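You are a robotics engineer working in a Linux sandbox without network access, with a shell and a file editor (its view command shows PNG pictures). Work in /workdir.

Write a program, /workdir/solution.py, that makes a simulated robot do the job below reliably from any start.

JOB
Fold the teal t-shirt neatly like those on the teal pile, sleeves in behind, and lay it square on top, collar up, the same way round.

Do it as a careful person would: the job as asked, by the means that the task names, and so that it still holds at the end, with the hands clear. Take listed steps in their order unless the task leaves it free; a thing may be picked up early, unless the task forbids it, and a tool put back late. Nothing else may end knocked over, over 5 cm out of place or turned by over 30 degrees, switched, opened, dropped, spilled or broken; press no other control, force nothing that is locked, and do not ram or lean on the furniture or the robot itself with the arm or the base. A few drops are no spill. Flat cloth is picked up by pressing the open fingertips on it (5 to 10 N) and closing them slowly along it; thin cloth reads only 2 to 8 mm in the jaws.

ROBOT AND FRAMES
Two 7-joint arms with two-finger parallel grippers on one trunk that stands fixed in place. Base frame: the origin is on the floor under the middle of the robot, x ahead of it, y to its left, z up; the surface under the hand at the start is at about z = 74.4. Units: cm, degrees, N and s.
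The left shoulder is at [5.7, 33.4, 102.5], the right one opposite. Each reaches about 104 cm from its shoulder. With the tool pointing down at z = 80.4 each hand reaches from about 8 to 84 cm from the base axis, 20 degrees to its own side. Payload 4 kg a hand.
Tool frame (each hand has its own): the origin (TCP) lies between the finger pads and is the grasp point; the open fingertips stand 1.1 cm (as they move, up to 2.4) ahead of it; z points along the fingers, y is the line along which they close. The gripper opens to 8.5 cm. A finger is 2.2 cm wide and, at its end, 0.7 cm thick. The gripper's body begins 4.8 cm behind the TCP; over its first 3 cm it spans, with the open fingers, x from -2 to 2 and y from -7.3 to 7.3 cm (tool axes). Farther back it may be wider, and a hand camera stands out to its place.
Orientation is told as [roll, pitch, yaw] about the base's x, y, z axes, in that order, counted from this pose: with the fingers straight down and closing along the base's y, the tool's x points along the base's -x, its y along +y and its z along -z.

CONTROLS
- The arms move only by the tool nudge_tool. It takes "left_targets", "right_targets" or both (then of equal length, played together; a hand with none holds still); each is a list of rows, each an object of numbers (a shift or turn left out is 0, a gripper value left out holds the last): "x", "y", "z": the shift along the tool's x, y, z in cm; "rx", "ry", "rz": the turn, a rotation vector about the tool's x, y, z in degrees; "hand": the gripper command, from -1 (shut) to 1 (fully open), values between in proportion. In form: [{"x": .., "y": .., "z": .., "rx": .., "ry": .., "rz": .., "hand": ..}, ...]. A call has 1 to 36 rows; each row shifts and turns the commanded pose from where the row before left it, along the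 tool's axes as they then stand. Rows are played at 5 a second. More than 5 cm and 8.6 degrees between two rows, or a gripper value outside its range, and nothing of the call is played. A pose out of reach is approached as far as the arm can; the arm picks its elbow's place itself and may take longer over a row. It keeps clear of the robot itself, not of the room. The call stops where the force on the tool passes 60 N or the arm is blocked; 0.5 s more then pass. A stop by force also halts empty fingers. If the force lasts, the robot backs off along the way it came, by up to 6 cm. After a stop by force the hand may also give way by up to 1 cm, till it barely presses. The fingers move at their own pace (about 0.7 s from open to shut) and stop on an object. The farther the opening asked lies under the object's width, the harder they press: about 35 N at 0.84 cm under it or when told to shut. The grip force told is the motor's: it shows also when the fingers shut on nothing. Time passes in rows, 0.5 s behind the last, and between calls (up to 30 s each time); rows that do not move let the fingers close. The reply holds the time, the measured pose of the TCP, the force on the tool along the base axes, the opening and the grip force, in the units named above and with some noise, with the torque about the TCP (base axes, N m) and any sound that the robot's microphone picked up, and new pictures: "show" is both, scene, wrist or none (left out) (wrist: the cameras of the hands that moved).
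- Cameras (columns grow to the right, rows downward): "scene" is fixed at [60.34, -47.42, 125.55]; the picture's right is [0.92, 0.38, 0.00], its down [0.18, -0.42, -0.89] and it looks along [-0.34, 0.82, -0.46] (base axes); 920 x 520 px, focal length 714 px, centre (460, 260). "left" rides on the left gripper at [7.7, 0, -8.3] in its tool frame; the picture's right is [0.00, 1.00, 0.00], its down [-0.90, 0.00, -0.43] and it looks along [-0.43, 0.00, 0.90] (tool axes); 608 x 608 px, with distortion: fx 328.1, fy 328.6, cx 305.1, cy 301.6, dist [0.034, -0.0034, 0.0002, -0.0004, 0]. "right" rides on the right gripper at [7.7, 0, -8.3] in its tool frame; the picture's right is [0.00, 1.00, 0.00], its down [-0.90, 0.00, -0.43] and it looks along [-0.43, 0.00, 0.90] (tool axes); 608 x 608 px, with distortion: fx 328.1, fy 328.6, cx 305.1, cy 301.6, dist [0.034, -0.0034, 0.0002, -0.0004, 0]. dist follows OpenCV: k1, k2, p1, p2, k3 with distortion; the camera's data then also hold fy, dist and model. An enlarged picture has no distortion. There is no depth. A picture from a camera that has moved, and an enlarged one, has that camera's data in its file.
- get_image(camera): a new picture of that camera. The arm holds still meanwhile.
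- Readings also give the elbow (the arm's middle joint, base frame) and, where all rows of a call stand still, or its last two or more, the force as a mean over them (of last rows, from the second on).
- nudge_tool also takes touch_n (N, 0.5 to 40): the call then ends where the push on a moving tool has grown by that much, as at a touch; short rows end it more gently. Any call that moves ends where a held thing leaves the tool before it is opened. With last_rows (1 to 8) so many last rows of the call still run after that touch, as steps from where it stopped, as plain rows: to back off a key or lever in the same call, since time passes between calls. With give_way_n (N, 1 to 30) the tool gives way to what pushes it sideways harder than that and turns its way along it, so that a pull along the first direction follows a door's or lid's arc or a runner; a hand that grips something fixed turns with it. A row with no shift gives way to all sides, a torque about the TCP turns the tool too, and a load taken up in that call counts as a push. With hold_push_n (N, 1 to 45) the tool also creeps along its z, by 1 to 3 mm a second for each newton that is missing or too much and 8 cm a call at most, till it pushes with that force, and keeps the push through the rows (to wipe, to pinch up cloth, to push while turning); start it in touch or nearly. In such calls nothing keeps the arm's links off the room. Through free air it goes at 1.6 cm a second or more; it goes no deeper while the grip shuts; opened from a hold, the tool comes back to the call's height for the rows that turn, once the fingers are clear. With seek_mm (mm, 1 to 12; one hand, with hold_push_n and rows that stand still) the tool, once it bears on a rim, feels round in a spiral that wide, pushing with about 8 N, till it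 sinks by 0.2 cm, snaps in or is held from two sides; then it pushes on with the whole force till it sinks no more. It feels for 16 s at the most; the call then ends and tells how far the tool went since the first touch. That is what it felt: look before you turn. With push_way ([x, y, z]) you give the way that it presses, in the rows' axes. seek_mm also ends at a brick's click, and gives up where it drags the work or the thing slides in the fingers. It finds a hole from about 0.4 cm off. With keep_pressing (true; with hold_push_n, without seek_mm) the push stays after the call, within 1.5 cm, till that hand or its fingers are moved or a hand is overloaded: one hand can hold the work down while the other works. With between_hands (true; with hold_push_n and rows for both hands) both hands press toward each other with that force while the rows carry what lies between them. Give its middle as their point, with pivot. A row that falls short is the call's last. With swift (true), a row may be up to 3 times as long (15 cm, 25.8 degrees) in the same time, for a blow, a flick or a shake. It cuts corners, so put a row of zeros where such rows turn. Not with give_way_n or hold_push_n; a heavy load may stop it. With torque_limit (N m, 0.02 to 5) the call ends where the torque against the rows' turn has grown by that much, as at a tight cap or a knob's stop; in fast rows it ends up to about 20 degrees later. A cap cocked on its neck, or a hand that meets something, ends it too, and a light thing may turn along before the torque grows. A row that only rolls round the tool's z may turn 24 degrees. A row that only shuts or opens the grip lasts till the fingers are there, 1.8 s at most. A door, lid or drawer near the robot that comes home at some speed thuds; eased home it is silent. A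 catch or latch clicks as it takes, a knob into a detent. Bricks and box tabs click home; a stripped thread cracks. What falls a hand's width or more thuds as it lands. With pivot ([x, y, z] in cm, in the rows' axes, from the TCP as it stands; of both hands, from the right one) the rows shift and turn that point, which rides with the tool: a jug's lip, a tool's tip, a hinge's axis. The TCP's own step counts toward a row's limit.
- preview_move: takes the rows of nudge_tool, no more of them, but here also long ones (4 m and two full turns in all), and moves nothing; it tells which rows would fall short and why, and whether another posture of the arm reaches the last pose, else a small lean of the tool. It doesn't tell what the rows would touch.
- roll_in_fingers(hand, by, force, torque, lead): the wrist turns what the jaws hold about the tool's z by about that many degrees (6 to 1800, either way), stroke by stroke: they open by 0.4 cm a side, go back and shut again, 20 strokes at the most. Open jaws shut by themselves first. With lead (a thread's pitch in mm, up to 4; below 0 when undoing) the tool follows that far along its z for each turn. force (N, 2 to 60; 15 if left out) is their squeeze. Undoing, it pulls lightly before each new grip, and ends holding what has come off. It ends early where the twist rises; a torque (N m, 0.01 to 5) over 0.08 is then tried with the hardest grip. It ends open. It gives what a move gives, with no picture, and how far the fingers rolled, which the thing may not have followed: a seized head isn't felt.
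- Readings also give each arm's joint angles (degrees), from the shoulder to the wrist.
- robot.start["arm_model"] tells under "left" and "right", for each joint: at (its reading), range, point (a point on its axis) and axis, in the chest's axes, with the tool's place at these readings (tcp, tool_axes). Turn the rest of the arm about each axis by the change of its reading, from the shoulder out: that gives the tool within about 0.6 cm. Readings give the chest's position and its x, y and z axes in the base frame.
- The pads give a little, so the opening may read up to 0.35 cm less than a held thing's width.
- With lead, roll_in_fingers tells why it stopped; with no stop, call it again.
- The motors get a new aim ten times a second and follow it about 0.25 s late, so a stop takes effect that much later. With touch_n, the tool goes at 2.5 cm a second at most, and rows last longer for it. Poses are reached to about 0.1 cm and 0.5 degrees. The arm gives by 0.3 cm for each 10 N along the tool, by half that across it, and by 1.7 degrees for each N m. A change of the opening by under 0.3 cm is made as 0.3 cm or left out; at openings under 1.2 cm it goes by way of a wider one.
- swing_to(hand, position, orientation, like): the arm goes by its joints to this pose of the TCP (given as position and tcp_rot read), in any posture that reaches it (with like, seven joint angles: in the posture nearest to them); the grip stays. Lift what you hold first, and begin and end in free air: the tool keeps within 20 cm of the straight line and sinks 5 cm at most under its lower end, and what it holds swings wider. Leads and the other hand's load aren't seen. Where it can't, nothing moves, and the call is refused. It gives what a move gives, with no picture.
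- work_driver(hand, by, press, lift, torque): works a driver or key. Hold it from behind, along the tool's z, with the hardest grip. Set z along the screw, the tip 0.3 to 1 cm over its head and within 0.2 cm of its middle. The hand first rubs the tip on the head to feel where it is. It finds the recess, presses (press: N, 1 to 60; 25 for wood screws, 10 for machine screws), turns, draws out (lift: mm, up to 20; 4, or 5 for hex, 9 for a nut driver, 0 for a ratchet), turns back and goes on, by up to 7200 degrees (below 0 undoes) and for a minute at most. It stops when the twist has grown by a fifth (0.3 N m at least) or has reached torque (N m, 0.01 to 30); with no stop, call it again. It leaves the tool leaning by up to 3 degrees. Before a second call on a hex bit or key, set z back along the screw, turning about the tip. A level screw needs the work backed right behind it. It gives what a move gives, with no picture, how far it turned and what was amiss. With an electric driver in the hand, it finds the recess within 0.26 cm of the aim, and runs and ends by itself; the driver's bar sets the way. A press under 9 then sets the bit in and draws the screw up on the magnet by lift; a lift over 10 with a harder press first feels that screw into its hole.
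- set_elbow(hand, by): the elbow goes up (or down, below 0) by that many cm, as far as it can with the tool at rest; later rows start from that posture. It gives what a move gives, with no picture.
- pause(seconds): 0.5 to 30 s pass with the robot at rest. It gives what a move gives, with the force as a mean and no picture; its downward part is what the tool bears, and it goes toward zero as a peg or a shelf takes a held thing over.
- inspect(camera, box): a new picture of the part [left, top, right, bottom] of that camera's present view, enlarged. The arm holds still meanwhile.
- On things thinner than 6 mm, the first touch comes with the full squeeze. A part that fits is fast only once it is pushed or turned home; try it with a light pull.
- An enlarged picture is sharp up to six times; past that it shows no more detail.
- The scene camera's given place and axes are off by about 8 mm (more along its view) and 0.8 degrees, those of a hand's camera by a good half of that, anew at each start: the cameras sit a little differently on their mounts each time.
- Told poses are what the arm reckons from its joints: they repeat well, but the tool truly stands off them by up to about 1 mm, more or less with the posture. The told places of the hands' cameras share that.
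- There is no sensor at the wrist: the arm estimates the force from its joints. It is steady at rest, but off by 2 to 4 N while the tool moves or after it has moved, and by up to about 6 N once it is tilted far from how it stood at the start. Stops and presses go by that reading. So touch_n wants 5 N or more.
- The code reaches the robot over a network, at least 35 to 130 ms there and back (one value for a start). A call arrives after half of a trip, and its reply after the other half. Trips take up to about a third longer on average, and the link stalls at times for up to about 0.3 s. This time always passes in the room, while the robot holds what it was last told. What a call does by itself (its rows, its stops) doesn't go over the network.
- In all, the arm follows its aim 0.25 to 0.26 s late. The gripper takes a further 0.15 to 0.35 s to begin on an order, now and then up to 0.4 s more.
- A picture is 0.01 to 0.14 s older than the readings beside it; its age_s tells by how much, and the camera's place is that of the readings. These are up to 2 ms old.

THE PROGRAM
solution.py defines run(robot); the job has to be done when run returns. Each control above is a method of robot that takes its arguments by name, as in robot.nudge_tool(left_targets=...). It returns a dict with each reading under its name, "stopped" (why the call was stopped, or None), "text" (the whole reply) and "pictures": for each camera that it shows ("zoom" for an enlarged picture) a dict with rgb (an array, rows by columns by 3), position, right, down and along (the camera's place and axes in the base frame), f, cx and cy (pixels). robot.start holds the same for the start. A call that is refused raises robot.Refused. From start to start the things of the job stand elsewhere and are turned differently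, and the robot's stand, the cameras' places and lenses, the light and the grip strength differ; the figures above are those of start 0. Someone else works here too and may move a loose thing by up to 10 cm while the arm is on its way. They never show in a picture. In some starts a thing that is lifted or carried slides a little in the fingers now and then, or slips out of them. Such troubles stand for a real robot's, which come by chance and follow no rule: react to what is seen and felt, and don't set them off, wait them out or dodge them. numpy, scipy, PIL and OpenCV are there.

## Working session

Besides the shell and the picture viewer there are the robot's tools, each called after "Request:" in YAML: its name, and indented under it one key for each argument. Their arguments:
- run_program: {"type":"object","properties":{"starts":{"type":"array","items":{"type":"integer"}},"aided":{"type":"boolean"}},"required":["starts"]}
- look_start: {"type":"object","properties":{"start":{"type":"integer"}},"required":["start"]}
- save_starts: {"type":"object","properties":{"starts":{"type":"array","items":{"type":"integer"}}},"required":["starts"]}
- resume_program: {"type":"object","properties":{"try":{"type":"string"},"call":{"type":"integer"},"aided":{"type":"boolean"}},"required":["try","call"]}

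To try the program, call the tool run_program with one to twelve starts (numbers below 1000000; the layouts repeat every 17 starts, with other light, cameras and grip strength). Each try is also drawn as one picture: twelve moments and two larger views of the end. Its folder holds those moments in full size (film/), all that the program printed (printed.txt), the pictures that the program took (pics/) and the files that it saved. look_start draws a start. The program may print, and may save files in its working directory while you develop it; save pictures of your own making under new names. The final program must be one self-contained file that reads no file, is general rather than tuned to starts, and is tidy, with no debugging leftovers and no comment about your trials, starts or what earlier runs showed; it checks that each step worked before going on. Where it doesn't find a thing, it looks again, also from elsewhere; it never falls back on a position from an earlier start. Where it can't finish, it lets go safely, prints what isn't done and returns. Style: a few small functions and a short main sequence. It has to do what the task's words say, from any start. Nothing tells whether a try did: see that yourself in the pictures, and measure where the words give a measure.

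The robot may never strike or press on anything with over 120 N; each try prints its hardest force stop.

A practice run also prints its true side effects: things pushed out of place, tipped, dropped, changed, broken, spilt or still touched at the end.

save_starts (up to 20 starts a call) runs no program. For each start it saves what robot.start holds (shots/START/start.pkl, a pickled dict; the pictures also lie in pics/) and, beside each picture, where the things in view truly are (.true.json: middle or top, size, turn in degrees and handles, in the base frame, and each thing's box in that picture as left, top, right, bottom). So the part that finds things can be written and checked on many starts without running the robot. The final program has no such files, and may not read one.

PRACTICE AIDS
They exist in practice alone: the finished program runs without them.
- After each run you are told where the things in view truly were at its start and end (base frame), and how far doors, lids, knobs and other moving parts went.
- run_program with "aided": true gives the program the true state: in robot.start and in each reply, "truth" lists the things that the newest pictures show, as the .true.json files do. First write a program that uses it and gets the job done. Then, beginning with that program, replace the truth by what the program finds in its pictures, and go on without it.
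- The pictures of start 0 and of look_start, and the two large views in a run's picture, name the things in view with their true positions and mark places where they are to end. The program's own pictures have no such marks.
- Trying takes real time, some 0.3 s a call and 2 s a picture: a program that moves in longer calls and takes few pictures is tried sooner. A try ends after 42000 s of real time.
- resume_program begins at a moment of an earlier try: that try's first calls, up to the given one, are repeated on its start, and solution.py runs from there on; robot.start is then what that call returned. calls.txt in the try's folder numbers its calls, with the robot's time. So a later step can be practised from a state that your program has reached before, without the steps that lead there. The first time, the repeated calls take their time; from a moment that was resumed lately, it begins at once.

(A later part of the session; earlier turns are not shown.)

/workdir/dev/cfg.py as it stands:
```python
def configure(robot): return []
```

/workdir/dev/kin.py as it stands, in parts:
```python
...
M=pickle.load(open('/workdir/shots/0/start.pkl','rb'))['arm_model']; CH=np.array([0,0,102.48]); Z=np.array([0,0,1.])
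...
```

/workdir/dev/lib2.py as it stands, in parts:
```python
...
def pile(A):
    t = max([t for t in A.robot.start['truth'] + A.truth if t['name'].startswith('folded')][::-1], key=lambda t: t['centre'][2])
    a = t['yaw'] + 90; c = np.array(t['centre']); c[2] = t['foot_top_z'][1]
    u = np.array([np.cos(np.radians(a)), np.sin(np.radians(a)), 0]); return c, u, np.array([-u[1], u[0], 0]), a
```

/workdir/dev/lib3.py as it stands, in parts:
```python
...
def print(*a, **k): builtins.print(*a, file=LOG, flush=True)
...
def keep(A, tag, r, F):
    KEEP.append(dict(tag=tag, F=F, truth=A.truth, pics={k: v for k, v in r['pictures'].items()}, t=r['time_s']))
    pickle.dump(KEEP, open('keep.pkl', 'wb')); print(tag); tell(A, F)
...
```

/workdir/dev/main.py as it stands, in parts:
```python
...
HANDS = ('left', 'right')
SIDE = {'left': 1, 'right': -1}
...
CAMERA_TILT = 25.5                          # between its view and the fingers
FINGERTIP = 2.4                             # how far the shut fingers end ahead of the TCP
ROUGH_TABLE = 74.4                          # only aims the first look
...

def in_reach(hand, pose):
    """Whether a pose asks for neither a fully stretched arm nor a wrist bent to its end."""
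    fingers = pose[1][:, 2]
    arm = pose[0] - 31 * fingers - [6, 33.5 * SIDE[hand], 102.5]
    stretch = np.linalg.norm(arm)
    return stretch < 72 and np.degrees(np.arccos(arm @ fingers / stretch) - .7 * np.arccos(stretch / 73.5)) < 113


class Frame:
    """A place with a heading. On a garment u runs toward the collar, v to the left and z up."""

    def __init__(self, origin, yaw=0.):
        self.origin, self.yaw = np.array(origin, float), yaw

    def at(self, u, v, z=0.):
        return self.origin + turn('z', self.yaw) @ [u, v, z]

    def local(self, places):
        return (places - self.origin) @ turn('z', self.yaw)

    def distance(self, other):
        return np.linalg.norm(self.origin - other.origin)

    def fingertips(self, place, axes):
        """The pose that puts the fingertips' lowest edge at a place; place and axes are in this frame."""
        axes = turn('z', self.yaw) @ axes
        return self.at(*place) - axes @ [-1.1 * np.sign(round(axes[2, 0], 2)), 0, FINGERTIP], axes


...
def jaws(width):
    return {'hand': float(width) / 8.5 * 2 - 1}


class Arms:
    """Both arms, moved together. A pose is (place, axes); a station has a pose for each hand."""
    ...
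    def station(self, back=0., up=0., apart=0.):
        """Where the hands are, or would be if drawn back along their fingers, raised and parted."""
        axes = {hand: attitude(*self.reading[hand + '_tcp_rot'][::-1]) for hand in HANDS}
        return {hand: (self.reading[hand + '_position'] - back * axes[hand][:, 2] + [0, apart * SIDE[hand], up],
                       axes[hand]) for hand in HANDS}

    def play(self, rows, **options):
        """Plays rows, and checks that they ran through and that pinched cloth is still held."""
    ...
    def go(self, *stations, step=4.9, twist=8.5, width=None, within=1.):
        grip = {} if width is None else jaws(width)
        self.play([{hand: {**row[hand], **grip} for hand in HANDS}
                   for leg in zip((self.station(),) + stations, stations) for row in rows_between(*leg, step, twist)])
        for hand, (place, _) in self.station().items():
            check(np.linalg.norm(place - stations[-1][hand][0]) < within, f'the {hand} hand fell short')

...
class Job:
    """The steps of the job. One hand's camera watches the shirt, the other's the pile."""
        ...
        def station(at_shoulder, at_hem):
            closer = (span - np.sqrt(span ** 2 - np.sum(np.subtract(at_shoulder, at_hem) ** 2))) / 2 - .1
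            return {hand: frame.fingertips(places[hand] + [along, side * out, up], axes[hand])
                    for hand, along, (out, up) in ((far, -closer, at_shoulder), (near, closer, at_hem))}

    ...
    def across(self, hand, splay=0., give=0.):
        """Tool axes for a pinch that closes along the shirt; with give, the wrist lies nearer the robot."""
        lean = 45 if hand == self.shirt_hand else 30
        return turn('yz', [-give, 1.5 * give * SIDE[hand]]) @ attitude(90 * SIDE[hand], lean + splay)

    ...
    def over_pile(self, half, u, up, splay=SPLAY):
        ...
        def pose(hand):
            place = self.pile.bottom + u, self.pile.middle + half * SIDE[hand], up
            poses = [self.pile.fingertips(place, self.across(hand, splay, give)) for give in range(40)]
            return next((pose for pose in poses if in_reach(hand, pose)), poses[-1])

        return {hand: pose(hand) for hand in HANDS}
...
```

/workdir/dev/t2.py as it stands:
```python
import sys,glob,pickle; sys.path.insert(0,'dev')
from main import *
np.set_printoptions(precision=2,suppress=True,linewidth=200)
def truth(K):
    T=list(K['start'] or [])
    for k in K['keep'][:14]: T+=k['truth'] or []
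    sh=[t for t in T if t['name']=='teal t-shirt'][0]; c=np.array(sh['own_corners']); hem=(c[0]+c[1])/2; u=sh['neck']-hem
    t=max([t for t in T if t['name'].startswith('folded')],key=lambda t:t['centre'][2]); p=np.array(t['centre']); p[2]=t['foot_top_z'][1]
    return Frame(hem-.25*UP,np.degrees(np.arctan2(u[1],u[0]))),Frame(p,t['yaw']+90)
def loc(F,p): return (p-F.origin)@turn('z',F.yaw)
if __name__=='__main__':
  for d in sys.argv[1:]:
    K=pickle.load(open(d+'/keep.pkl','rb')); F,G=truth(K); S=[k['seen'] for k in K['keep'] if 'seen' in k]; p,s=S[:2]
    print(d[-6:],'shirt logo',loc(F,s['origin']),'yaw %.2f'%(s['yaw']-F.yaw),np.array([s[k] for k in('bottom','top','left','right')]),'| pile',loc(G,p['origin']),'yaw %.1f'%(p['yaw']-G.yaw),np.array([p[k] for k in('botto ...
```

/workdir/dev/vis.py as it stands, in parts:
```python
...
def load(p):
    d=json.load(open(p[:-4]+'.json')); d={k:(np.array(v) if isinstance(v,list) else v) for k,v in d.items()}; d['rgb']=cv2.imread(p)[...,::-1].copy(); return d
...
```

View /workdir/pics/m.png

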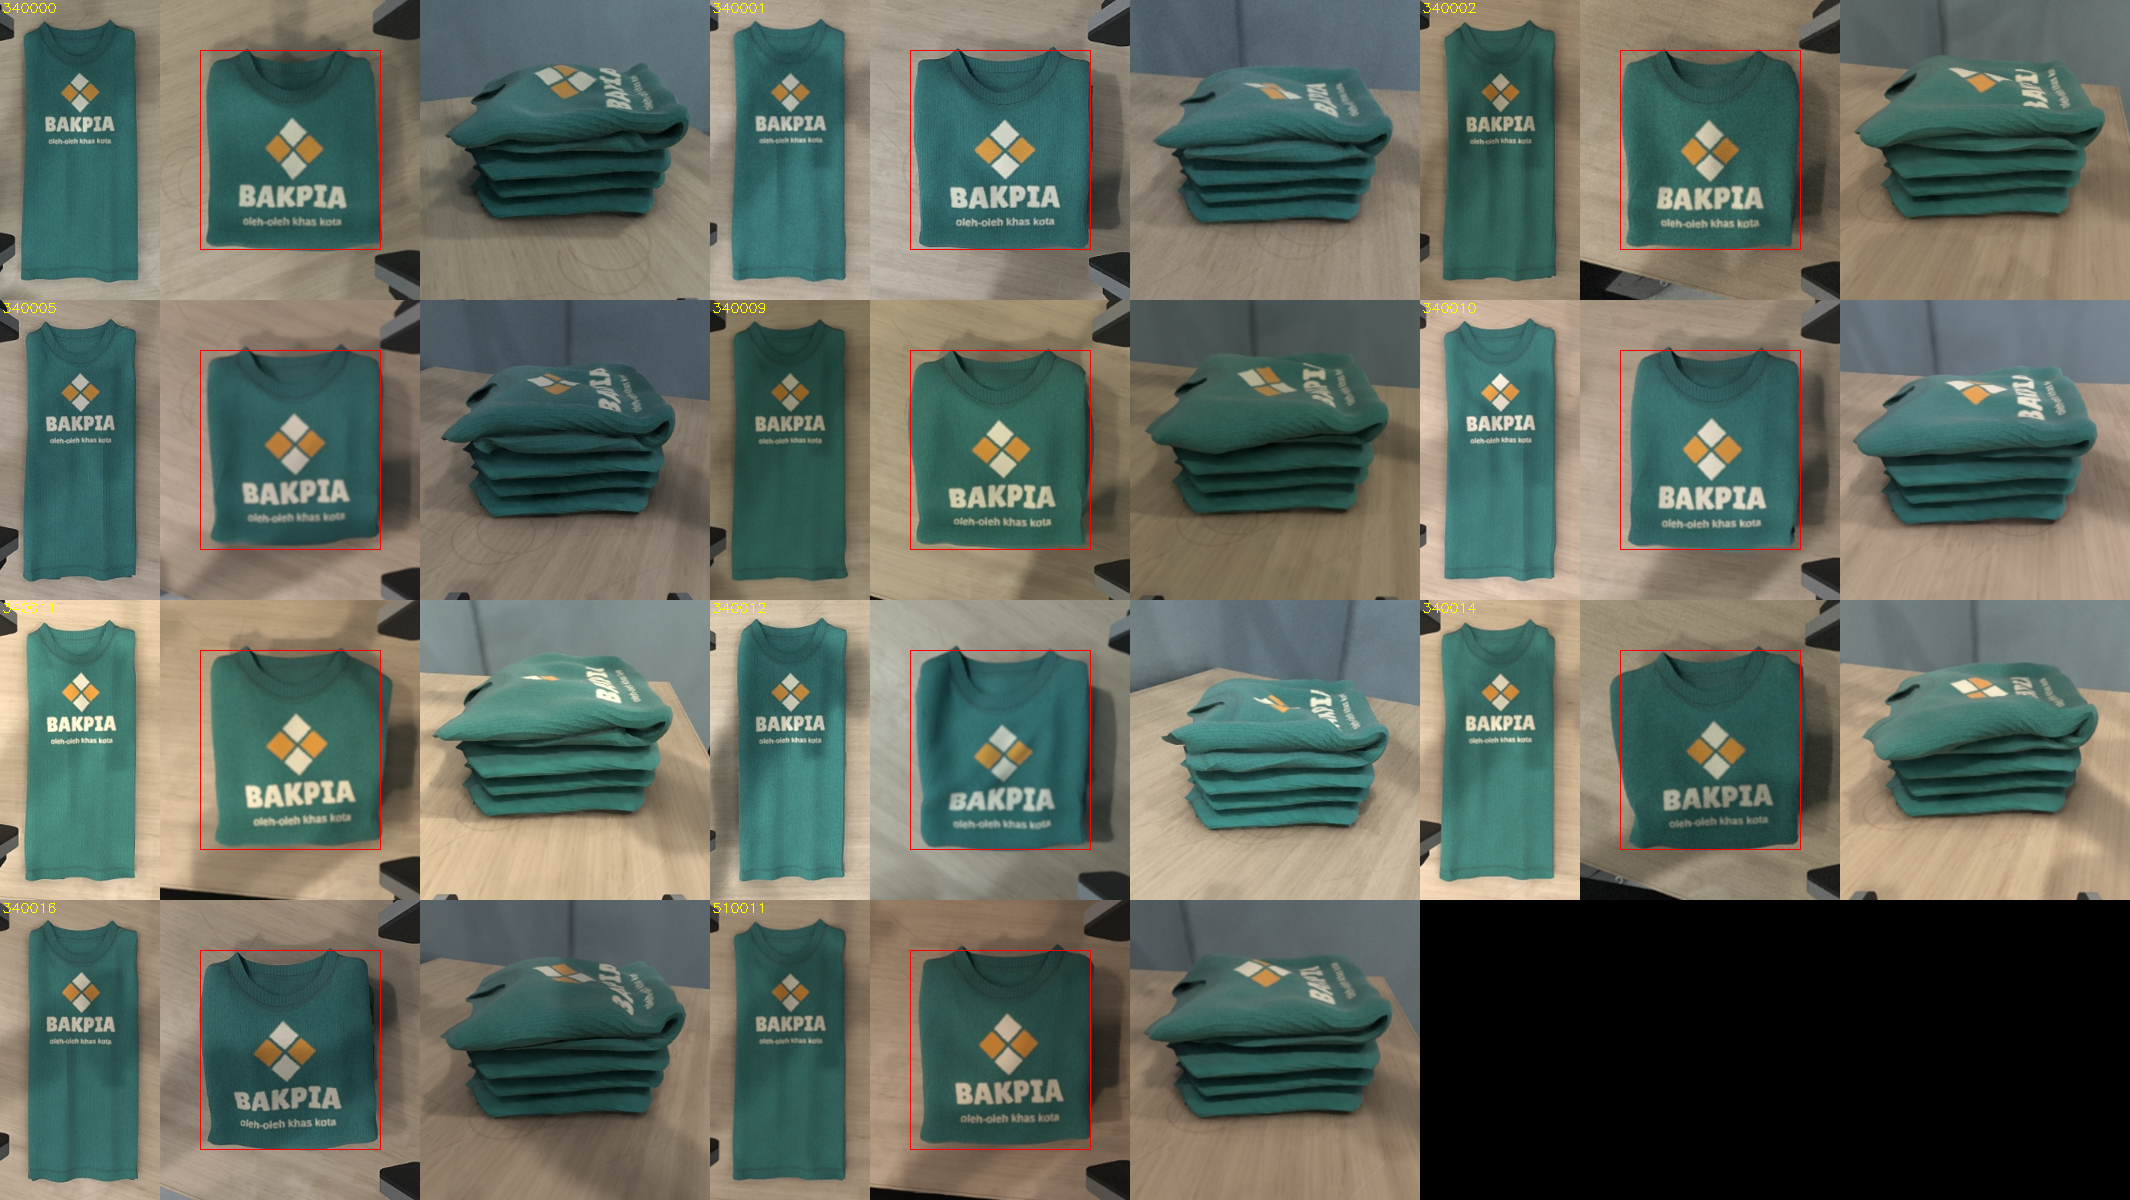

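```bash
cd /workdir && python3 - <<'E'
s=open('dev/main.py').read()
old=s[s.index("def in_reach"):s.index("class Frame")]
new='''def overreach(hand, pose):
    """How far a pose asks for a too stretched arm or a too bent wrist; zero if it does neither."""
    fingers = pose[1][:, 2]
    arm = pose[0] - 31 * fingers - [6, 33.5 * SIDE[hand], 102.5]
    stretch = np.linalg.norm(arm)
    bend = np.degrees(np.arccos(arm @ fingers / stretch) - .7 * np.arccos(min(1, stretch / ARM)))
    return max(0, stretch - (ARM - 1.5), bend - 113)


'''
s=s.replace(old,new)
s=s.replace("FINGERTIP = 2.4 ","ARM = 73.5                                  # from the shoulder to the wrist, stretched\nFINGERTIP = 2.4 ")
s=s.replace('''            poses = [self.pile.fingertips(place, self.across(hand, splay, give)) for give in range(40)]
            return next((pose for pose in poses if in_reach(hand, pose)), poses[-1])
''','''            return min((self.pile.fingertips(place, self.across(hand, splay + flatter, give))
                        for flatter in range(0, 28, 3) for give in range(24)), key=lambda one: overreach(hand, one))
''')
open('dev/main.py','w').write(s)
E
cat > /tmp/r.py <<'E'
import sys,pickle,glob; sys.path.insert(0,'dev')
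import numpy as np, main as M
seen={}
for d in sorted(glob.glob('runs/01[56]*')):
    n=int(d.split('start')[1]); K=pickle.load(open(d+'/keep.pkl','rb'))
    if 'pile' in K: seen[n%17]=K['pile']
print(sorted(seen))
class R: start={}
def show(tag,p):
    j=M.Job(R); j.shirt_hand,j.pile_hand='left','right'
    j.pile=M.Frame(p[0],p[1]); j.pile.bottom=p[2]; j.pile.middle=p[4]
    out=[]
    for h in M.HANDS:
        o=[]
        for u,up,sp in [(*q,13) for q in M.LAY_DOWN]+[(2,1.6,0),(6,20.5,13),(-4,20.5,13)]:
            place=j.pile.bottom+u,j.pile.middle+5.2*M.SIDE[h],up
            c=min(((M.overreach(h,j.pile.fingertips(place,j.across(h,sp+f,g))),f,g) for f in range(0,28,3) for g in range(24)),key=lambda x:x[0])
            o.append('%s%d/%d'%('!%.1f:'%c[0] if c[0] else '',c[1],c[2]) if any(c) else '.')
        out.append(' '.join(o))
    print(tag,np.round(p[0]),round(p[1]),' | '.join(out))
for n in sorted(seen): show(n,seen[n])
for x,y in ((55,-52),(55,-27),(35,-52),(35,-27)):
  for yaw in (-30,0,33): show('x',(np.array([x-1.3,y,80.]),yaw,-8.4,0,0.2))
E
python3 /tmp/r.py; sed -n 1,40p dev/kin.py
```

```text
[0, 1, 2, 3, 4, 5, 6, 7, 8, 9, 10, 11, 12, 13, 14, 15, 16]
0 [ 51. -32.  81.] -13 0/6 0/4 . . . . . . | . . . . . . . .
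1 [ 49. -39.  80.] 7 . . . . . . . . | 0/2 . . . . . . 0/1
2 [ 39. -29.  79.] 16 . . . . . . . . | . . . . . . . .
3 [ 37. -41.  80.] -5 . . . . . . . . | . . . . . . . 0/2
4 [ 43. -51.  79.] -26 6/23 3/23 0/15 0/8 0/3 . 0/4 . | . . . . . . . .
5 [ 45. -43.  80.] 21 . . . . . . . . | 0/6 0/4 0/4 . . . 0/7 0/10
6 [ 43. -44.  79.] 5 . . . . . . . . | 0/2 . . . . . 0/1 0/4
7 [ 42. -35.  80.] -38 0/14 0/13 0/8 0/3 . . . . | . . . . . . . .
8 [ 58. -37.  80.] 7 0/1 . . . . . . . | 0/7 0/5 0/1 . . . . .
9 [ 48. -28.  79.] 22 . . . . . . . . | 0/1 . . . . . . .
10 [ 54. -45.  80.] 6 0/4 0/2 . . . . . . | 0/7 0/5 0/2 . . . 0/2 0/3
11 [ 36. -38.  79.] 2 . . . . . . . . | . . . . . . . 0/3
12 [ 47. -31.  79.] 33 . . . . . . . . | 0/5 0/2 0/1 . . . 0/4 0/7
13 [ 47. -23.  79.] -21 0/2 0/1 . . . . . . | . . . . . . . .
14 [ 37. -48.  80.] 10 . . . . . . . . | 0/4 0/1 0/1 . . . 0/7 0/12
15 [ 41. -28.  80.] -13 . . . . . . . . | . . . . . . . .
16 [ 43. -50.  79.] 20 . . . . . . . . | 0/9 0/7 0/6 0/2 . . 0/11 0/15
x [ 54. -52.  80.] -30 !6.9:21/23 !6.7:18/23 !1.9:18/23 0/20 0/13 0/10 0/15 0/4 | . . . . . . . .
x [ 54. -52.  80.] 0 6/17 3/18 0/10 0/2 . . . . | 0/9 0/8 0/4 . . . 0/4 0/4
x [ 54. -52.  80.] 33 . . . . . . . . | 0/18 0/16 0/15 0/12 0/10 . 0/18 0/20
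x [ 54. -27.  80.] -30 0/15 0/14 0/9 0/3 . . . . | . . . . . . . .
x [ 54. -27.  80.] 0 . . . . . . . . | . . . . . . . .
x [ 54. -27.  80.] 33 . . . . . . . . | 0/7 0/6 0/4 . . . 0/5 0/6
x [ 34. -52.  80.] -30 0/18 0/17 0/10 0/4 . . . . | . . . . . . . .
x [ 34. -52.  80.] 0 . . . . . . . . | 0/3 0/1 . . . . 0/6 0/12
x [ 34. -52.  80.] 33 . . . . . . . . | 0/12 0/9 0/10 0/6 0/1 . 0/19 !3.6:0/23
x [ 34. -27.  80.] -30 . . . . . . . . | . . . . . . . .
x [ 34. -27.  80.] 0 . . . . . . . . | . . . . . . . .
x [ 34. -27.  80.] 33 . . . . . . . . | . . . . . . 0/2 0/11
import pickle,json,numpy as np
from scipy.spatial.transform import Rotation as Rot
from lib import ori,HANDS
M=pickle.load(open('/workdir/shots/0/start.pkl','rb'))['arm_model']; CH=np.array([0,0,102.48]); Z=np.array([0,0,1.])
LIM=np.array(M['left']['range'])
def about(axis, deg):
    k=np.asarray(axis,float); t=np.radians(deg); K=np.array([[0,-k[2],k[1]],[k[2],0,-k[0]],[-k[1],k[0],0]]); return np.eye(3)+np.sin(t)*K+(1-np.cos(t))*K@K
MM={h:{k:np.array(v,float) for k,v in M[h].items()} for h in HANDS}
def fk(h,q):
    m=MM[h]; R=np.eye(3); t=np.zeros(3); P=[];Ax=[]
    for i in range(7):
        a=m['axis'][i]/np.linalg.norm(m['axis'][i]); p=m['point'][i]; P.append(R@p+t+CH); Ax.append(R@a)
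        Ri=about(a,q[i]-m['at'][i]); t=t+R@(p-Ri@p); R=R@Ri
    return R@m['tcp']+t+CH, R@m['tool_axes'].T, np.array(P), np.array(Ax)
def err(R,Rg):
    E=Rg@R.T; w=np.array([E[2,1]-E[1,2],E[0,2]-E[2,0],E[1,0]-E[0,1]])/2; s=np.linalg.norm(w); c=(np.trace(E)-1)/2
    return w*np.arctan2(s,c)/max(s,1e-9)
def ik(h,q,pg,Rg,it=8):
    q=np.array(q,float)
    for _ in range(it):
        p,R,P,Ax=fk(h,q); e=np.r_[(pg-p)/30,err(R,Rg)]
        if np.linalg.norm(e)<2e-3: break
        J=np.vstack([np.cross(Ax,p-P).T/30,Ax.T]); free=np.ones(7)
        for k in range(2):
            Jf=J*free; dq=np.degrees(Jf.T@np.linalg.solve(Jf@Jf.T+1e-3*np.eye(6),e))
            bad=((q+dq<LIM[:,0])&(q<=LIM[:,0]+.01))|((q+dq>LIM[:,1])&(q>=LIM[:,1]-.01))
            if not bad.any(): break
            free[bad]=0
        dq*=min(1,15/np.abs(dq).max()); q=np.clip(q+dq,LIM[:,0],LIM[:,1])
    p,R,_,_=fk(h,q)
    return q,np.linalg.norm(np.r_[(pg-p),30*err(R,Rg)])
def lerp(a,b,t): 
    w=err(a[1],b[1]); n=np.linalg.norm(w)
    return a[0]+(b[0]-a[0])*t, (about(w/n,np.degrees(n)*t) if n>1e-8 else np.eye(3))@a[1]
def follow(h,q,goal,n=10):
    a=fk(h,q)[:2]; out=[]
    for t in np.linspace(0,1,n+1)[1:]:
        q,e=ik(h,q,*lerp(a,goal,t)); out.append((q,e))
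    return out
def layout(s):
```

```bash
cd /workdir && cp dev/cfg.py dev/cfg_plain.py && cat > dev/cfg_fault.py <<'E'
def configure(robot):
    # feeds the program wrong measurements / an empty pinch to exercise its checks
    cfg = []
    plans = {(42, -35): 'arm', (54, -45): 'arm', (51, -32): 'miss', (37, -41): 'shirt1', (43, -44): 'shirt3', (47, -23): 'pileA', (41, -28): 'pileB', (58, -37): 'miss3'}
    find = Job.find_things
    def find_things(self):
        global ARM
        find(self)
        plan = next((p for xy, p in plans.items() if np.hypot(*(self.pile.origin[:2] - xy)) < 1.2), 'plain'); cfg.append(plan); print('PLAN', plan)
        if plan == 'arm': ARM = 68.5
        if plan.startswith('miss'):
            pinch = Arms.pinch; n = [0]
            def bad(a, width):
                n[0] += 1
                if n[0] != (3 if plan == 'miss3' else 1): return pinch(a, width)
                a.pinched_at = a.station(); a.go_ = None; keep = a.pinched_at; a.pinched_at = None
                a.go(a.station(up=2)); a.pinched_at = keep; a.play([dict.fromkeys(HANDS, jaws(0))] * 4)
            Arms.pinch = bad
        if plan[:4] in ('shir', 'pile'):
            m = Job.measure; n = [0]; when, by = {'shirt1': (2, [4, -7, 0]), 'shirt3': (8, [-6, 6, 0]), 'pileA': (7, [6, -7, 0]), 'pileB': (7, [-6, 7, 0])}[plan]
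            def wrong(s, hand, near):
                g = m(s, hand, near); n[0] += 1
                if n[0] == when: g.origin = g.origin + by
                return g
            Job.measure = wrong
    Job.find_things = find_things
    return cfg
E
cat dev/main.py dev/hook.py dev/cfg_fault.py > solution.py; python3 dev/dry.py 2>&1 | tail -3; python3 -c "print([(s,s%17) for s in (680000,680003,680004,680006,680007,680008,680010,680013,680015,680021,680038,340004)])"
```

```text
PLAN miss
The shirt lies folded on the pile.
[(680000, 0), (680003, 3), (680004, 4), (680006, 6), (680007, 7), (680008, 8), (680010, 10), (680013, 13), (680015, 15), (680021, 4), (680038, 4), (340004, 4)]
```

Request:
run_program:
  starts: [680000,680003,680004,680006,680007,680008,680010,680013,680015,680021,680038,340004]

```text
start 680000: the program ran to its end; ended at 168 s after 100 calls; force stops 0; side effects: none; picture: runs/017_start680000/film.png
truly, at the start (base frame, cm): teal t-shirt middle [52.0, 16.7, 75.2], its own corners (two of the hem, then the upper outer ends) [[31.3, 31.4, 75.2], [31.8, 1.3, 75.2], [62.5, -6.1, 75.3], [61.7, 39.9, 75.3]], the middle of its top edge [70.0, 17.0, 75.2], 100% lying open; folded teal t-shirt middle [52.4, -32.5, 80.1], turned -103.0 degrees; folded teal t-shirt middle [51.9, -33.3, 78.0], turned -102.0 degrees; folded teal t-shirt middle [52.5, -32.8, 76.0], turned -104.0 degrees
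truly, at the end (base frame, cm): teal t-shirt middle [51.3, -32.7, 82.6], its own corners (two of the hem, then the upper outer ends) [[60.1, -30.6, 81.8], [58.6, -39.4, 81.5], [56.2, -29.6, 83.4], [55.0, -34.1, 82.4]], the middle of its top edge [61.0, -35.4, 81.2], 28% lying open; folded teal t-shirt middle [52.4, -32.5, 80.1], turned -103.0 degrees; folded teal t-shirt middle [52.5, -32.8, 76.0], turned -104.0 degrees; folded teal t-shirt middle [51.9, -33.3, 78.0], turned -102.0 degrees
PLAN miss
TROUBLE t=43 the left hand holds no cloth
The shirt lies folded on the pile.

start 680003: the program ran to its end; ended at 155 s after 96 calls; force stops 0; side effects: none; picture: runs/017_start680003/film.png
truly, at the start (base frame, cm): teal t-shirt middle [52.8, 5.6, 75.0], its own corners (two of the hem, then the upper outer ends) [[32.6, 21.1, 75.0], [32.0, -9.0, 75.1], [62.4, -17.6, 75.1], [63.4, 28.4, 75.1]], the middle of its top edge [70.8, 5.2, 75.0], 100% lying open; folded teal t-shirt middle [38.7, -40.7, 79.9], turned -96.0 degrees; folded teal t-shirt middle [38.6, -41.4, 77.8], turned -95.0 degrees; folded teal t-shirt middle [39.1, -40.9, 75.8], turned -97.0 degrees
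truly, at the end (base frame, cm): teal t-shirt middle [38.0, -41.0, 82.2], its own corners (two of the hem, then the upper outer ends) [[46.6, -38.4, 81.8], [44.4, -44.9, 82.1], [41.9, -36.5, 82.4], [41.5, -44.8, 82.1]], the middle of its top edge [48.4, -41.8, 81.0], 28% lying open; folded teal t-shirt middle [38.7, -40.7, 79.9], turned -96.0 degrees; folded teal t-shirt middle [39.1, -40.9, 75.8], turned -97.0 degrees; folded teal t-shirt middle [38.6, -41.4, 77.8], turned -95.0 degrees
PLAN shirt1
TROUBLE t=34 the shirt has been moved
The shirt lies folded on the pile.

start 680004: the program ran to its end; ended at 140 s after 85 calls; force stops 0; side effects: none; picture: runs/017_start680004/film.png
truly, at the start (base frame, cm): teal t-shirt middle [51.9, -9.6, 74.5], its own corners (two of the hem, then the upper outer ends) [[30.7, 4.4, 74.4], [32.2, -25.7, 74.5], [63.2, -32.1, 74.5], [60.8, 13.9, 74.5]], the middle of its top edge [69.9, -8.7, 74.4], 100% lying open; folded teal t-shirt middle [44.7, -51.6, 79.3], turned -116.0 degrees; folded teal t-shirt middle [44.0, -52.2, 77.2], turned -114.0 degrees; folded teal t-shirt middle [44.8, -51.8, 75.2], turned -117.0 degrees
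truly, at the end (base frame, cm): teal t-shirt middle [44.2, -51.9, 81.9], its own corners (two of the hem, then the upper outer ends) [[52.1, -53.5, 81.4], [49.1, -56.3, 82.2], [48.8, -54.4, 82.3], [49.1, -51.6, 81.6]], the middle of its top edge [53.4, -56.2, 80.4], 28% lying open; folded teal t-shirt middle [44.7, -51.5, 79.3], turned -116.0 degrees; folded teal t-shirt middle [44.0, -52.2, 77.2], turned -114.0 degrees; folded teal t-shirt middle [44.8, -51.8, 75.2], turned -117.0 degrees
PLAN plain
The shirt lies folded on the pile.

start 680006: the program ran to its end; ended at 150 s after 96 calls; force stops 0; side effects: none; picture: runs/017_start680006/film.png
truly, at the start (base frame, cm): teal t-shirt middle [53.7, 4.9, 74.9], its own corners (two of the hem, then the upper outer ends) [[35.9, 23.0, 74.8], [31.1, -6.7, 74.9], [60.0, -19.5, 74.9], [67.4, 25.9, 74.9]], the middle of its top edge [71.5, 2.0, 74.8], 100% lying open; folded teal t-shirt middle [44.7, -43.7, 79.7], turned -84.0 degrees; folded teal t-shirt middle [44.7, -44.1, 77.6], turned -83.0 degrees; folded teal t-shirt middle [45.2, -43.4, 75.6], turned -86.0 degrees
truly, at the end (base frame, cm): teal t-shirt middle [44.4, -44.0, 82.0], its own corners (two of the hem, then the upper outer ends) [[52.3, -38.4, 81.2], [53.3, -47.3, 81.7], [47.5, -38.8, 82.4], [48.1, -42.6, 81.4]], the middle of its top edge [54.8, -43.0, 80.8], 29% lying open; folded teal t-shirt middle [44.7, -43.7, 79.7], turned -84.0 degrees; folded teal t-shirt middle [45.2, -43.4, 75.6], turned -86.0 degrees; folded teal t-shirt middle [44.7, -44.1, 77.6], turned -83.0 degrees
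PLAN shirt3
TROUBLE t=102 the shirt has been moved
The shirt lies folded on the pile.

start 680007: the program ran to its end; ended at 147 s after 85 calls; force stops 0; side effects: none; picture: runs/017_start680007/film.png
truly, at the start (base frame, cm): teal t-shirt middle [51.3, 8.4, 74.5], its own corners (two of the hem, then the upper outer ends) [[31.0, 23.7, 74.4], [30.6, -6.4, 74.5], [61.1, -14.8, 74.5], [61.7, 31.3, 74.5]], the middle of its top edge [69.3, 8.1, 74.4], 100% lying open; folded teal t-shirt middle [43.4, -35.9, 79.3], turned -127.0 degrees; folded teal t-shirt middle [42.3, -36.1, 77.3], turned -126.0 degrees; folded teal t-shirt middle [43.1, -35.8, 75.2], turned -129.0 degrees
truly, at the end (base frame, cm): teal t-shirt middle [42.8, -35.9, 81.7], its own corners (two of the hem, then the upper outer ends) [[51.6, -38.8, 81.5], [47.1, -43.3, 81.0], [49.0, -34.0, 82.4], [45.6, -37.6, 81.0]], the middle of its top edge [51.3, -42.0, 80.3], 28% lying open; folded teal t-shirt middle [43.4, -35.8, 79.3], turned -127.0 degrees; folded teal t-shirt middle [42.3, -36.1, 77.3], turned -126.0 degrees; folded teal t-shirt middle [43.1, -35.8, 75.2], turned -129.0 degrees
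PLAN arm
The shirt lies folded on the pile.

start 680008: the program ran to its end; ended at 165 s after 100 calls; force stops 0; side effects: none; picture: runs/017_start680008/film.png
truly, at the start (base frame, cm): teal t-shirt middle [51.9, 2.6, 74.6], its own corners (two of the hem, then the upper outer ends) [[27.5, 9.8, 74.5], [37.7, -18.5, 74.6], [69.2, -15.6, 74.7], [53.5, 27.7, 74.7]], the middle of its top edge [68.8, 8.8, 74.5], 100% lying open; folded teal t-shirt middle [59.0, -36.4, 79.4], turned -82.0 degrees; folded teal t-shirt middle [59.1, -37.1, 77.4], turned -81.0 degrees; folded teal t-shirt middle [59.6, -36.4, 75.4], turned -83.0 degrees
truly, at the end (base frame, cm): teal t-shirt middle [58.3, -36.9, 81.9], its own corners (two of the hem, then the upper outer ends) [[66.3, -33.0, 82.1], [65.7, -37.2, 82.2], [62.1, -32.7, 83.1], [62.3, -35.6, 81.0]], the middle of its top edge [68.1, -35.4, 80.6], 27% lying open; folded teal t-shirt middle [59.0, -36.4, 79.4], turned -82.0 degrees; folded teal t-shirt middle [59.6, -36.4, 75.4], turned -83.0 degrees; folded teal t-shirt middle [59.1, -37.1, 77.4], turned -81.0 degrees
PLAN miss3
TROUBLE t=117 the left hand holds no cloth
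The shirt lies folded on the pile.

start 680010: the program ran to its end; ended at 143 s after 85 calls; force stops 0; side effects: none; picture: runs/017_start680010/film.png
truly, at the start (base frame, cm): teal t-shirt middle [54.5, -9.5, 73.9], its own corners (two of the hem, then the upper outer ends) [[31.0, 0.2, 73.8], [38.2, -29.0, 73.9], [69.8, -29.4, 73.9], [58.8, 15.3, 73.9]], the middle of its top edge [72.0, -5.2, 73.8], 100% lying open; folded teal t-shirt middle [54.7, -44.6, 78.7], turned -84.0 degrees; folded teal t-shirt middle [55.2, -44.3, 74.6], turned -86.0 degrees
truly, at the end (base frame, cm): teal t-shirt middle [54.0, -45.2, 81.2], its own corners (two of the hem, then the upper outer ends) [[60.9, -41.8, 82.0], [61.3, -47.4, 81.6], [58.5, -41.9, 82.1], [58.2, -44.2, 81.3]], the middle of its top edge [63.8, -44.1, 79.9], 28% lying open; folded teal t-shirt middle [54.7, -44.6, 78.7], turned -84.0 degrees; folded teal t-shirt middle [55.2, -44.3, 74.6], turned -86.0 degrees; folded teal t-shirt middle [54.7, -45.0, 76.7], turned -83.0 degrees
PLAN arm
The shirt lies folded on the pile.

start 680013: the program ran to its end; ended at 152 s after 85 calls; force stops 0; side effects: none; picture: runs/017_start680013/film.png
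truly, at the start (base frame, cm): teal t-shirt middle [50.8, 16.8, 73.7], its own corners (two of the hem, then the upper outer ends) [[26.8, 25.1, 73.7], [35.8, -3.7, 73.7], [67.3, -2.2, 73.8], [53.6, 41.8, 73.8]], the middle of its top edge [68.0, 22.2, 73.7], 100% lying open; folded teal t-shirt middle [48.1, -23.4, 78.6], turned -111.0 degrees; folded teal t-shirt middle [47.4, -24.1, 76.5], turned -110.0 degrees; folded teal t-shirt middle [48.1, -23.7, 74.5], turned -112.0 degrees
truly, at the end (base frame, cm): teal t-shirt middle [47.7, -22.7, 81.1], its own corners (two of the hem, then the upper outer ends) [[57.5, -20.2, 80.3], [52.9, -28.1, 80.3], [52.4, -21.7, 81.2], [52.2, -25.8, 80.3]], the middle of its top edge [57.2, -26.6, 79.8], 29% lying open; folded teal t-shirt middle [48.1, -23.4, 78.6], turned -111.0 degrees; folded teal t-shirt middle [48.1, -23.7, 74.5], turned -112.0 degrees; folded teal t-shirt middle [47.4, -24.1, 76.5], turned -110.0 degrees
PLAN pileA
The shirt lies folded on the pile.

start 680015: the program ran to its end; ended at 138 s after 90 calls; force stops 0; side effects: none; picture: runs/017_start680015/film.png
truly, at the start (base frame, cm): teal t-shirt middle [49.5, 11.9, 73.4], its own corners (two of the hem, then the upper outer ends) [[31.6, 29.9, 73.3], [26.9, 0.2, 73.4], [55.9, -12.4, 73.4], [63.0, 33.1, 73.4]], the middle of its top edge [67.3, 9.2, 73.3], 100% lying open; folded teal t-shirt middle [42.2, -28.0, 78.2], turned -103.0 degrees; folded teal t-shirt middle [41.9, -28.7, 76.1], turned -102.0 degrees; folded teal t-shirt middle [42.5, -28.2, 74.1], turned -105.0 degrees
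truly, at the end (base frame, cm): teal t-shirt middle [41.5, -28.2, 80.7], its own corners (two of the hem, then the upper outer ends) [[49.9, -26.2, 80.0], [48.9, -34.7, 80.0], [46.2, -27.5, 81.1], [46.4, -28.1, 80.6]], the middle of its top edge [51.2, -30.3, 79.4], 28% lying open; folded teal t-shirt middle [42.2, -28.0, 78.2], turned -103.0 degrees; folded teal t-shirt middle [42.5, -28.2, 74.1], turned -105.0 degrees; folded teal t-shirt middle [41.9, -28.7, 76.1], turned -102.0 degrees
PLAN pileB
The shirt lies folded on the pile.

start 680021: the program ran to its end; ended at 154 s after 85 calls; force stops 0; side effects: none; picture: runs/017_start680021/film.png
truly, at the start (base frame, cm): teal t-shirt middle [51.9, -9.6, 75.1], its own corners (two of the hem, then the upper outer ends) [[30.7, 4.4, 75.1], [32.2, -25.7, 75.1], [63.2, -32.1, 75.2], [60.8, 13.9, 75.2]], the middle of its top edge [69.9, -8.7, 75.1], 100% lying open; folded teal t-shirt middle [44.7, -51.6, 80.0], turned -116.0 degrees; folded teal t-shirt middle [44.8, -51.8, 75.9], turned -117.0 degrees
truly, at the end (base frame, cm): teal t-shirt middle [44.2, -51.5, 82.3], its own corners (two of the hem, then the upper outer ends) [[54.3, -50.4, 82.0], [48.9, -59.9, 81.7], [49.2, -50.3, 82.8], [48.9, -52.6, 81.5]], the middle of its top edge [53.4, -55.8, 81.1], 29% lying open; folded teal t-shirt middle [44.7, -51.5, 80.0], turned -116.0 degrees; folded teal t-shirt middle [44.0, -52.2, 77.9], turned -114.0 degrees; folded teal t-shirt middle [44.8, -51.8, 75.9], turned -117.0 degrees
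PLAN plain
The shirt lies folded on the pile.

start 680038: the program ran to its end; ended at 137 s after 85 calls; force stops 0; side effects: none; picture: runs/017_start680038/film.png
truly, at the start (base frame, cm): teal t-shirt middle [51.9, -9.6, 73.3], its own corners (two of the hem, then the upper outer ends) [[30.7, 4.4, 73.2], [32.2, -25.7, 73.3], [63.2, -32.1, 73.3], [60.8, 13.9, 73.3]], the middle of its top edge [69.9, -8.7, 73.2], 100% lying open; folded teal t-shirt middle [44.7, -51.6, 78.1], turned -116.0 degrees; folded teal t-shirt middle [44.0, -52.2, 76.1], turned -114.0 degrees; folded teal t-shirt middle [44.8, -51.8, 74.0], turned -117.0 degrees
truly, at the end (base frame, cm): teal t-shirt middle [44.0, -51.5, 80.7], its own corners (two of the hem, then the upper outer ends) [[52.7, -52.2, 80.2], [49.3, -57.4, 80.4], [49.7, -51.7, 81.5], [47.4, -54.8, 81.2]], the middle of its top edge [53.0, -55.6, 79.3], 27% lying open; folded teal t-shirt middle [44.7, -51.5, 78.1], turned -116.0 degrees; folded teal t-shirt middle [44.8, -51.8, 74.0], turned -117.0 degrees; folded teal t-shirt middle [44.0, -52.2, 76.1], turned -114.0 degrees
PLAN plain
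The shirt lies folded on the pile.

start 340004: the program ran to its end; ended at 155 s after 85 calls; force stops 0; side effects: none; picture: runs/017_start340004/film.png
truly, at the start (base frame, cm): teal t-shirt middle [51.9, -9.6, 73.3], its own corners (two of the hem, then the upper outer ends) [[30.7, 4.4, 73.3], [32.2, -25.7, 73.4], [63.2, -32.1, 73.4], [60.8, 13.9, 73.4]], the middle of its top edge [69.9, -8.7, 73.3], 100% lying open; folded teal t-shirt middle [44.7, -51.6, 78.2], turned -116.0 degrees; folded teal t-shirt middle [44.0, -52.2, 76.1], turned -114.0 degrees; folded teal t-shirt middle [44.8, -51.8, 74.1], turned -117.0 degrees
truly, at the end (base frame, cm): teal t-shirt middle [43.8, -51.6, 80.7], its own corners (two of the hem, then the upper outer ends) [[51.6, -52.1, 81.0], [47.4, -58.5, 81.2], [49.7, -52.3, 81.1], [48.1, -53.6, 80.2]], the middle of its top edge [52.9, -56.1, 79.4], 29% lying open; folded teal t-shirt middle [44.7, -51.5, 78.2], turned -116.0 degrees; folded teal t-shirt middle [44.0, -52.2, 76.1], turned -114.0 degrees; folded teal t-shirt middle [44.8, -51.8, 74.1], turned -117.0 degrees
PLAN plain
The shirt lies folded on the pile.
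```

```bash
cd /workdir && python3 dev/an3.py pics/m.png 3 runs/017*
```

```text
340004 plain strip 15.9 16.4 16.5 16.3 16.6 off 0.4 | a -10.1..10.2 v -9.2..8.3 w 17.0 17.1 17.2 17.6 fill 0.92 logo [ 0.2 -0.4] yaw 0.2 w0.65 w0.68
680000 miss strip 18.1 16.1 16.0 16.2 15.9 off -0.1 | a -10.1..9.8 v -9.7..8.1 w 16.2 16.9 17.5 17.8 fill 0.91 logo [-0.3 -0.6] yaw -1.4 w0.68 w0.68
680003 shirt1 strip 16.9 16.6 16.3 16.2 16.1 off 0.1 | a -9.8..10.5 v -9.0..8.4 w 16.5 16.7 17.3 17.3 fill 0.91 logo [ 0.1 -0.5] yaw 0.8 w0.72 w0.72
680004 plain strip 16.5 16.5 16.4 16.5 16.1 off 0.1 | a -9.5..10.4 v -9.0..8.1 w 16.6 16.4 16.8 17.1 fill 0.92 logo [ 0.6 -0.3] yaw -0.7 w0.63 w0.63
680006 shirt3 strip 17.0 16.7 16.4 16.3 16.2 off 0.1 | a -9.5..10.8 v -8.9..8.7 w 16.6 16.4 17.1 17.5 fill 0.91 logo [ 0.5 -0.6] yaw 1.8 w0.69 w0.76
680007 arm strip 15.7 15.8 15.8 15.9 16.0 off -0.2 | a -9.6..10.6 v -8.7..8.5 w 16.2 15.8 16.5 16.9 fill 0.92 logo [ 0.4 -0.5] yaw 2.0 w0.68 w0.68
680008 miss3 strip 16.0 16.1 16.0 16.1 16.1 off -0.0 | a -10.0..10.1 v -8.9..8.2 w 15.9 16.2 16.8 17.2 fill 0.91 logo [-0.2 -0.3] yaw 0.1 w0.67 w0.67
680010 arm strip 16.3 16.6 16.4 16.5 16.5 off 0.1 | a -9.7..10.2 v -9.3..8.4 w 16.5 16.9 17.3 17.6 fill 0.91 logo [-0.2 -0.4] yaw 0.3 w0.65 w0.65
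680013 pileA strip 16.6 16.6 16.6 16.5 16.0 off -0.2 | a -9.8..10.4 v -8.4..10.6 w 16.3 17.2 18.1 18.9 fill 0.88 logo [0.1 0.4] yaw 2.8 w0.64 w0.72
680015 pileB strip 16.9 17.1 16.5 16.4 16.0 off -0.2 | a -10.0..10.3 v -8.9..8.3 w 17.0 16.6 16.6 16.7 fill 0.90 logo [0.2 0. ] yaw 0.5 w0.76 w0.76
680021 plain strip 17.3 16.5 16.5 16.6 16.6 off -0.2 | a -9.6..10.6 v -9.6..8.9 w 16.7 16.9 17.6 18.3 fill 0.89 logo [ 0.2 -0.4] yaw -0.5 w0.64 w0.85
680038 plain strip 16.5 16.5 16.2 16.2 16.2 off -0.1 | a -9.9..10.0 v -8.7..8.4 w 16.3 16.4 16.8 17.0 fill 0.91 logo [ 0.2 -0. ] yaw 0.1 w0.67 w0.72
```

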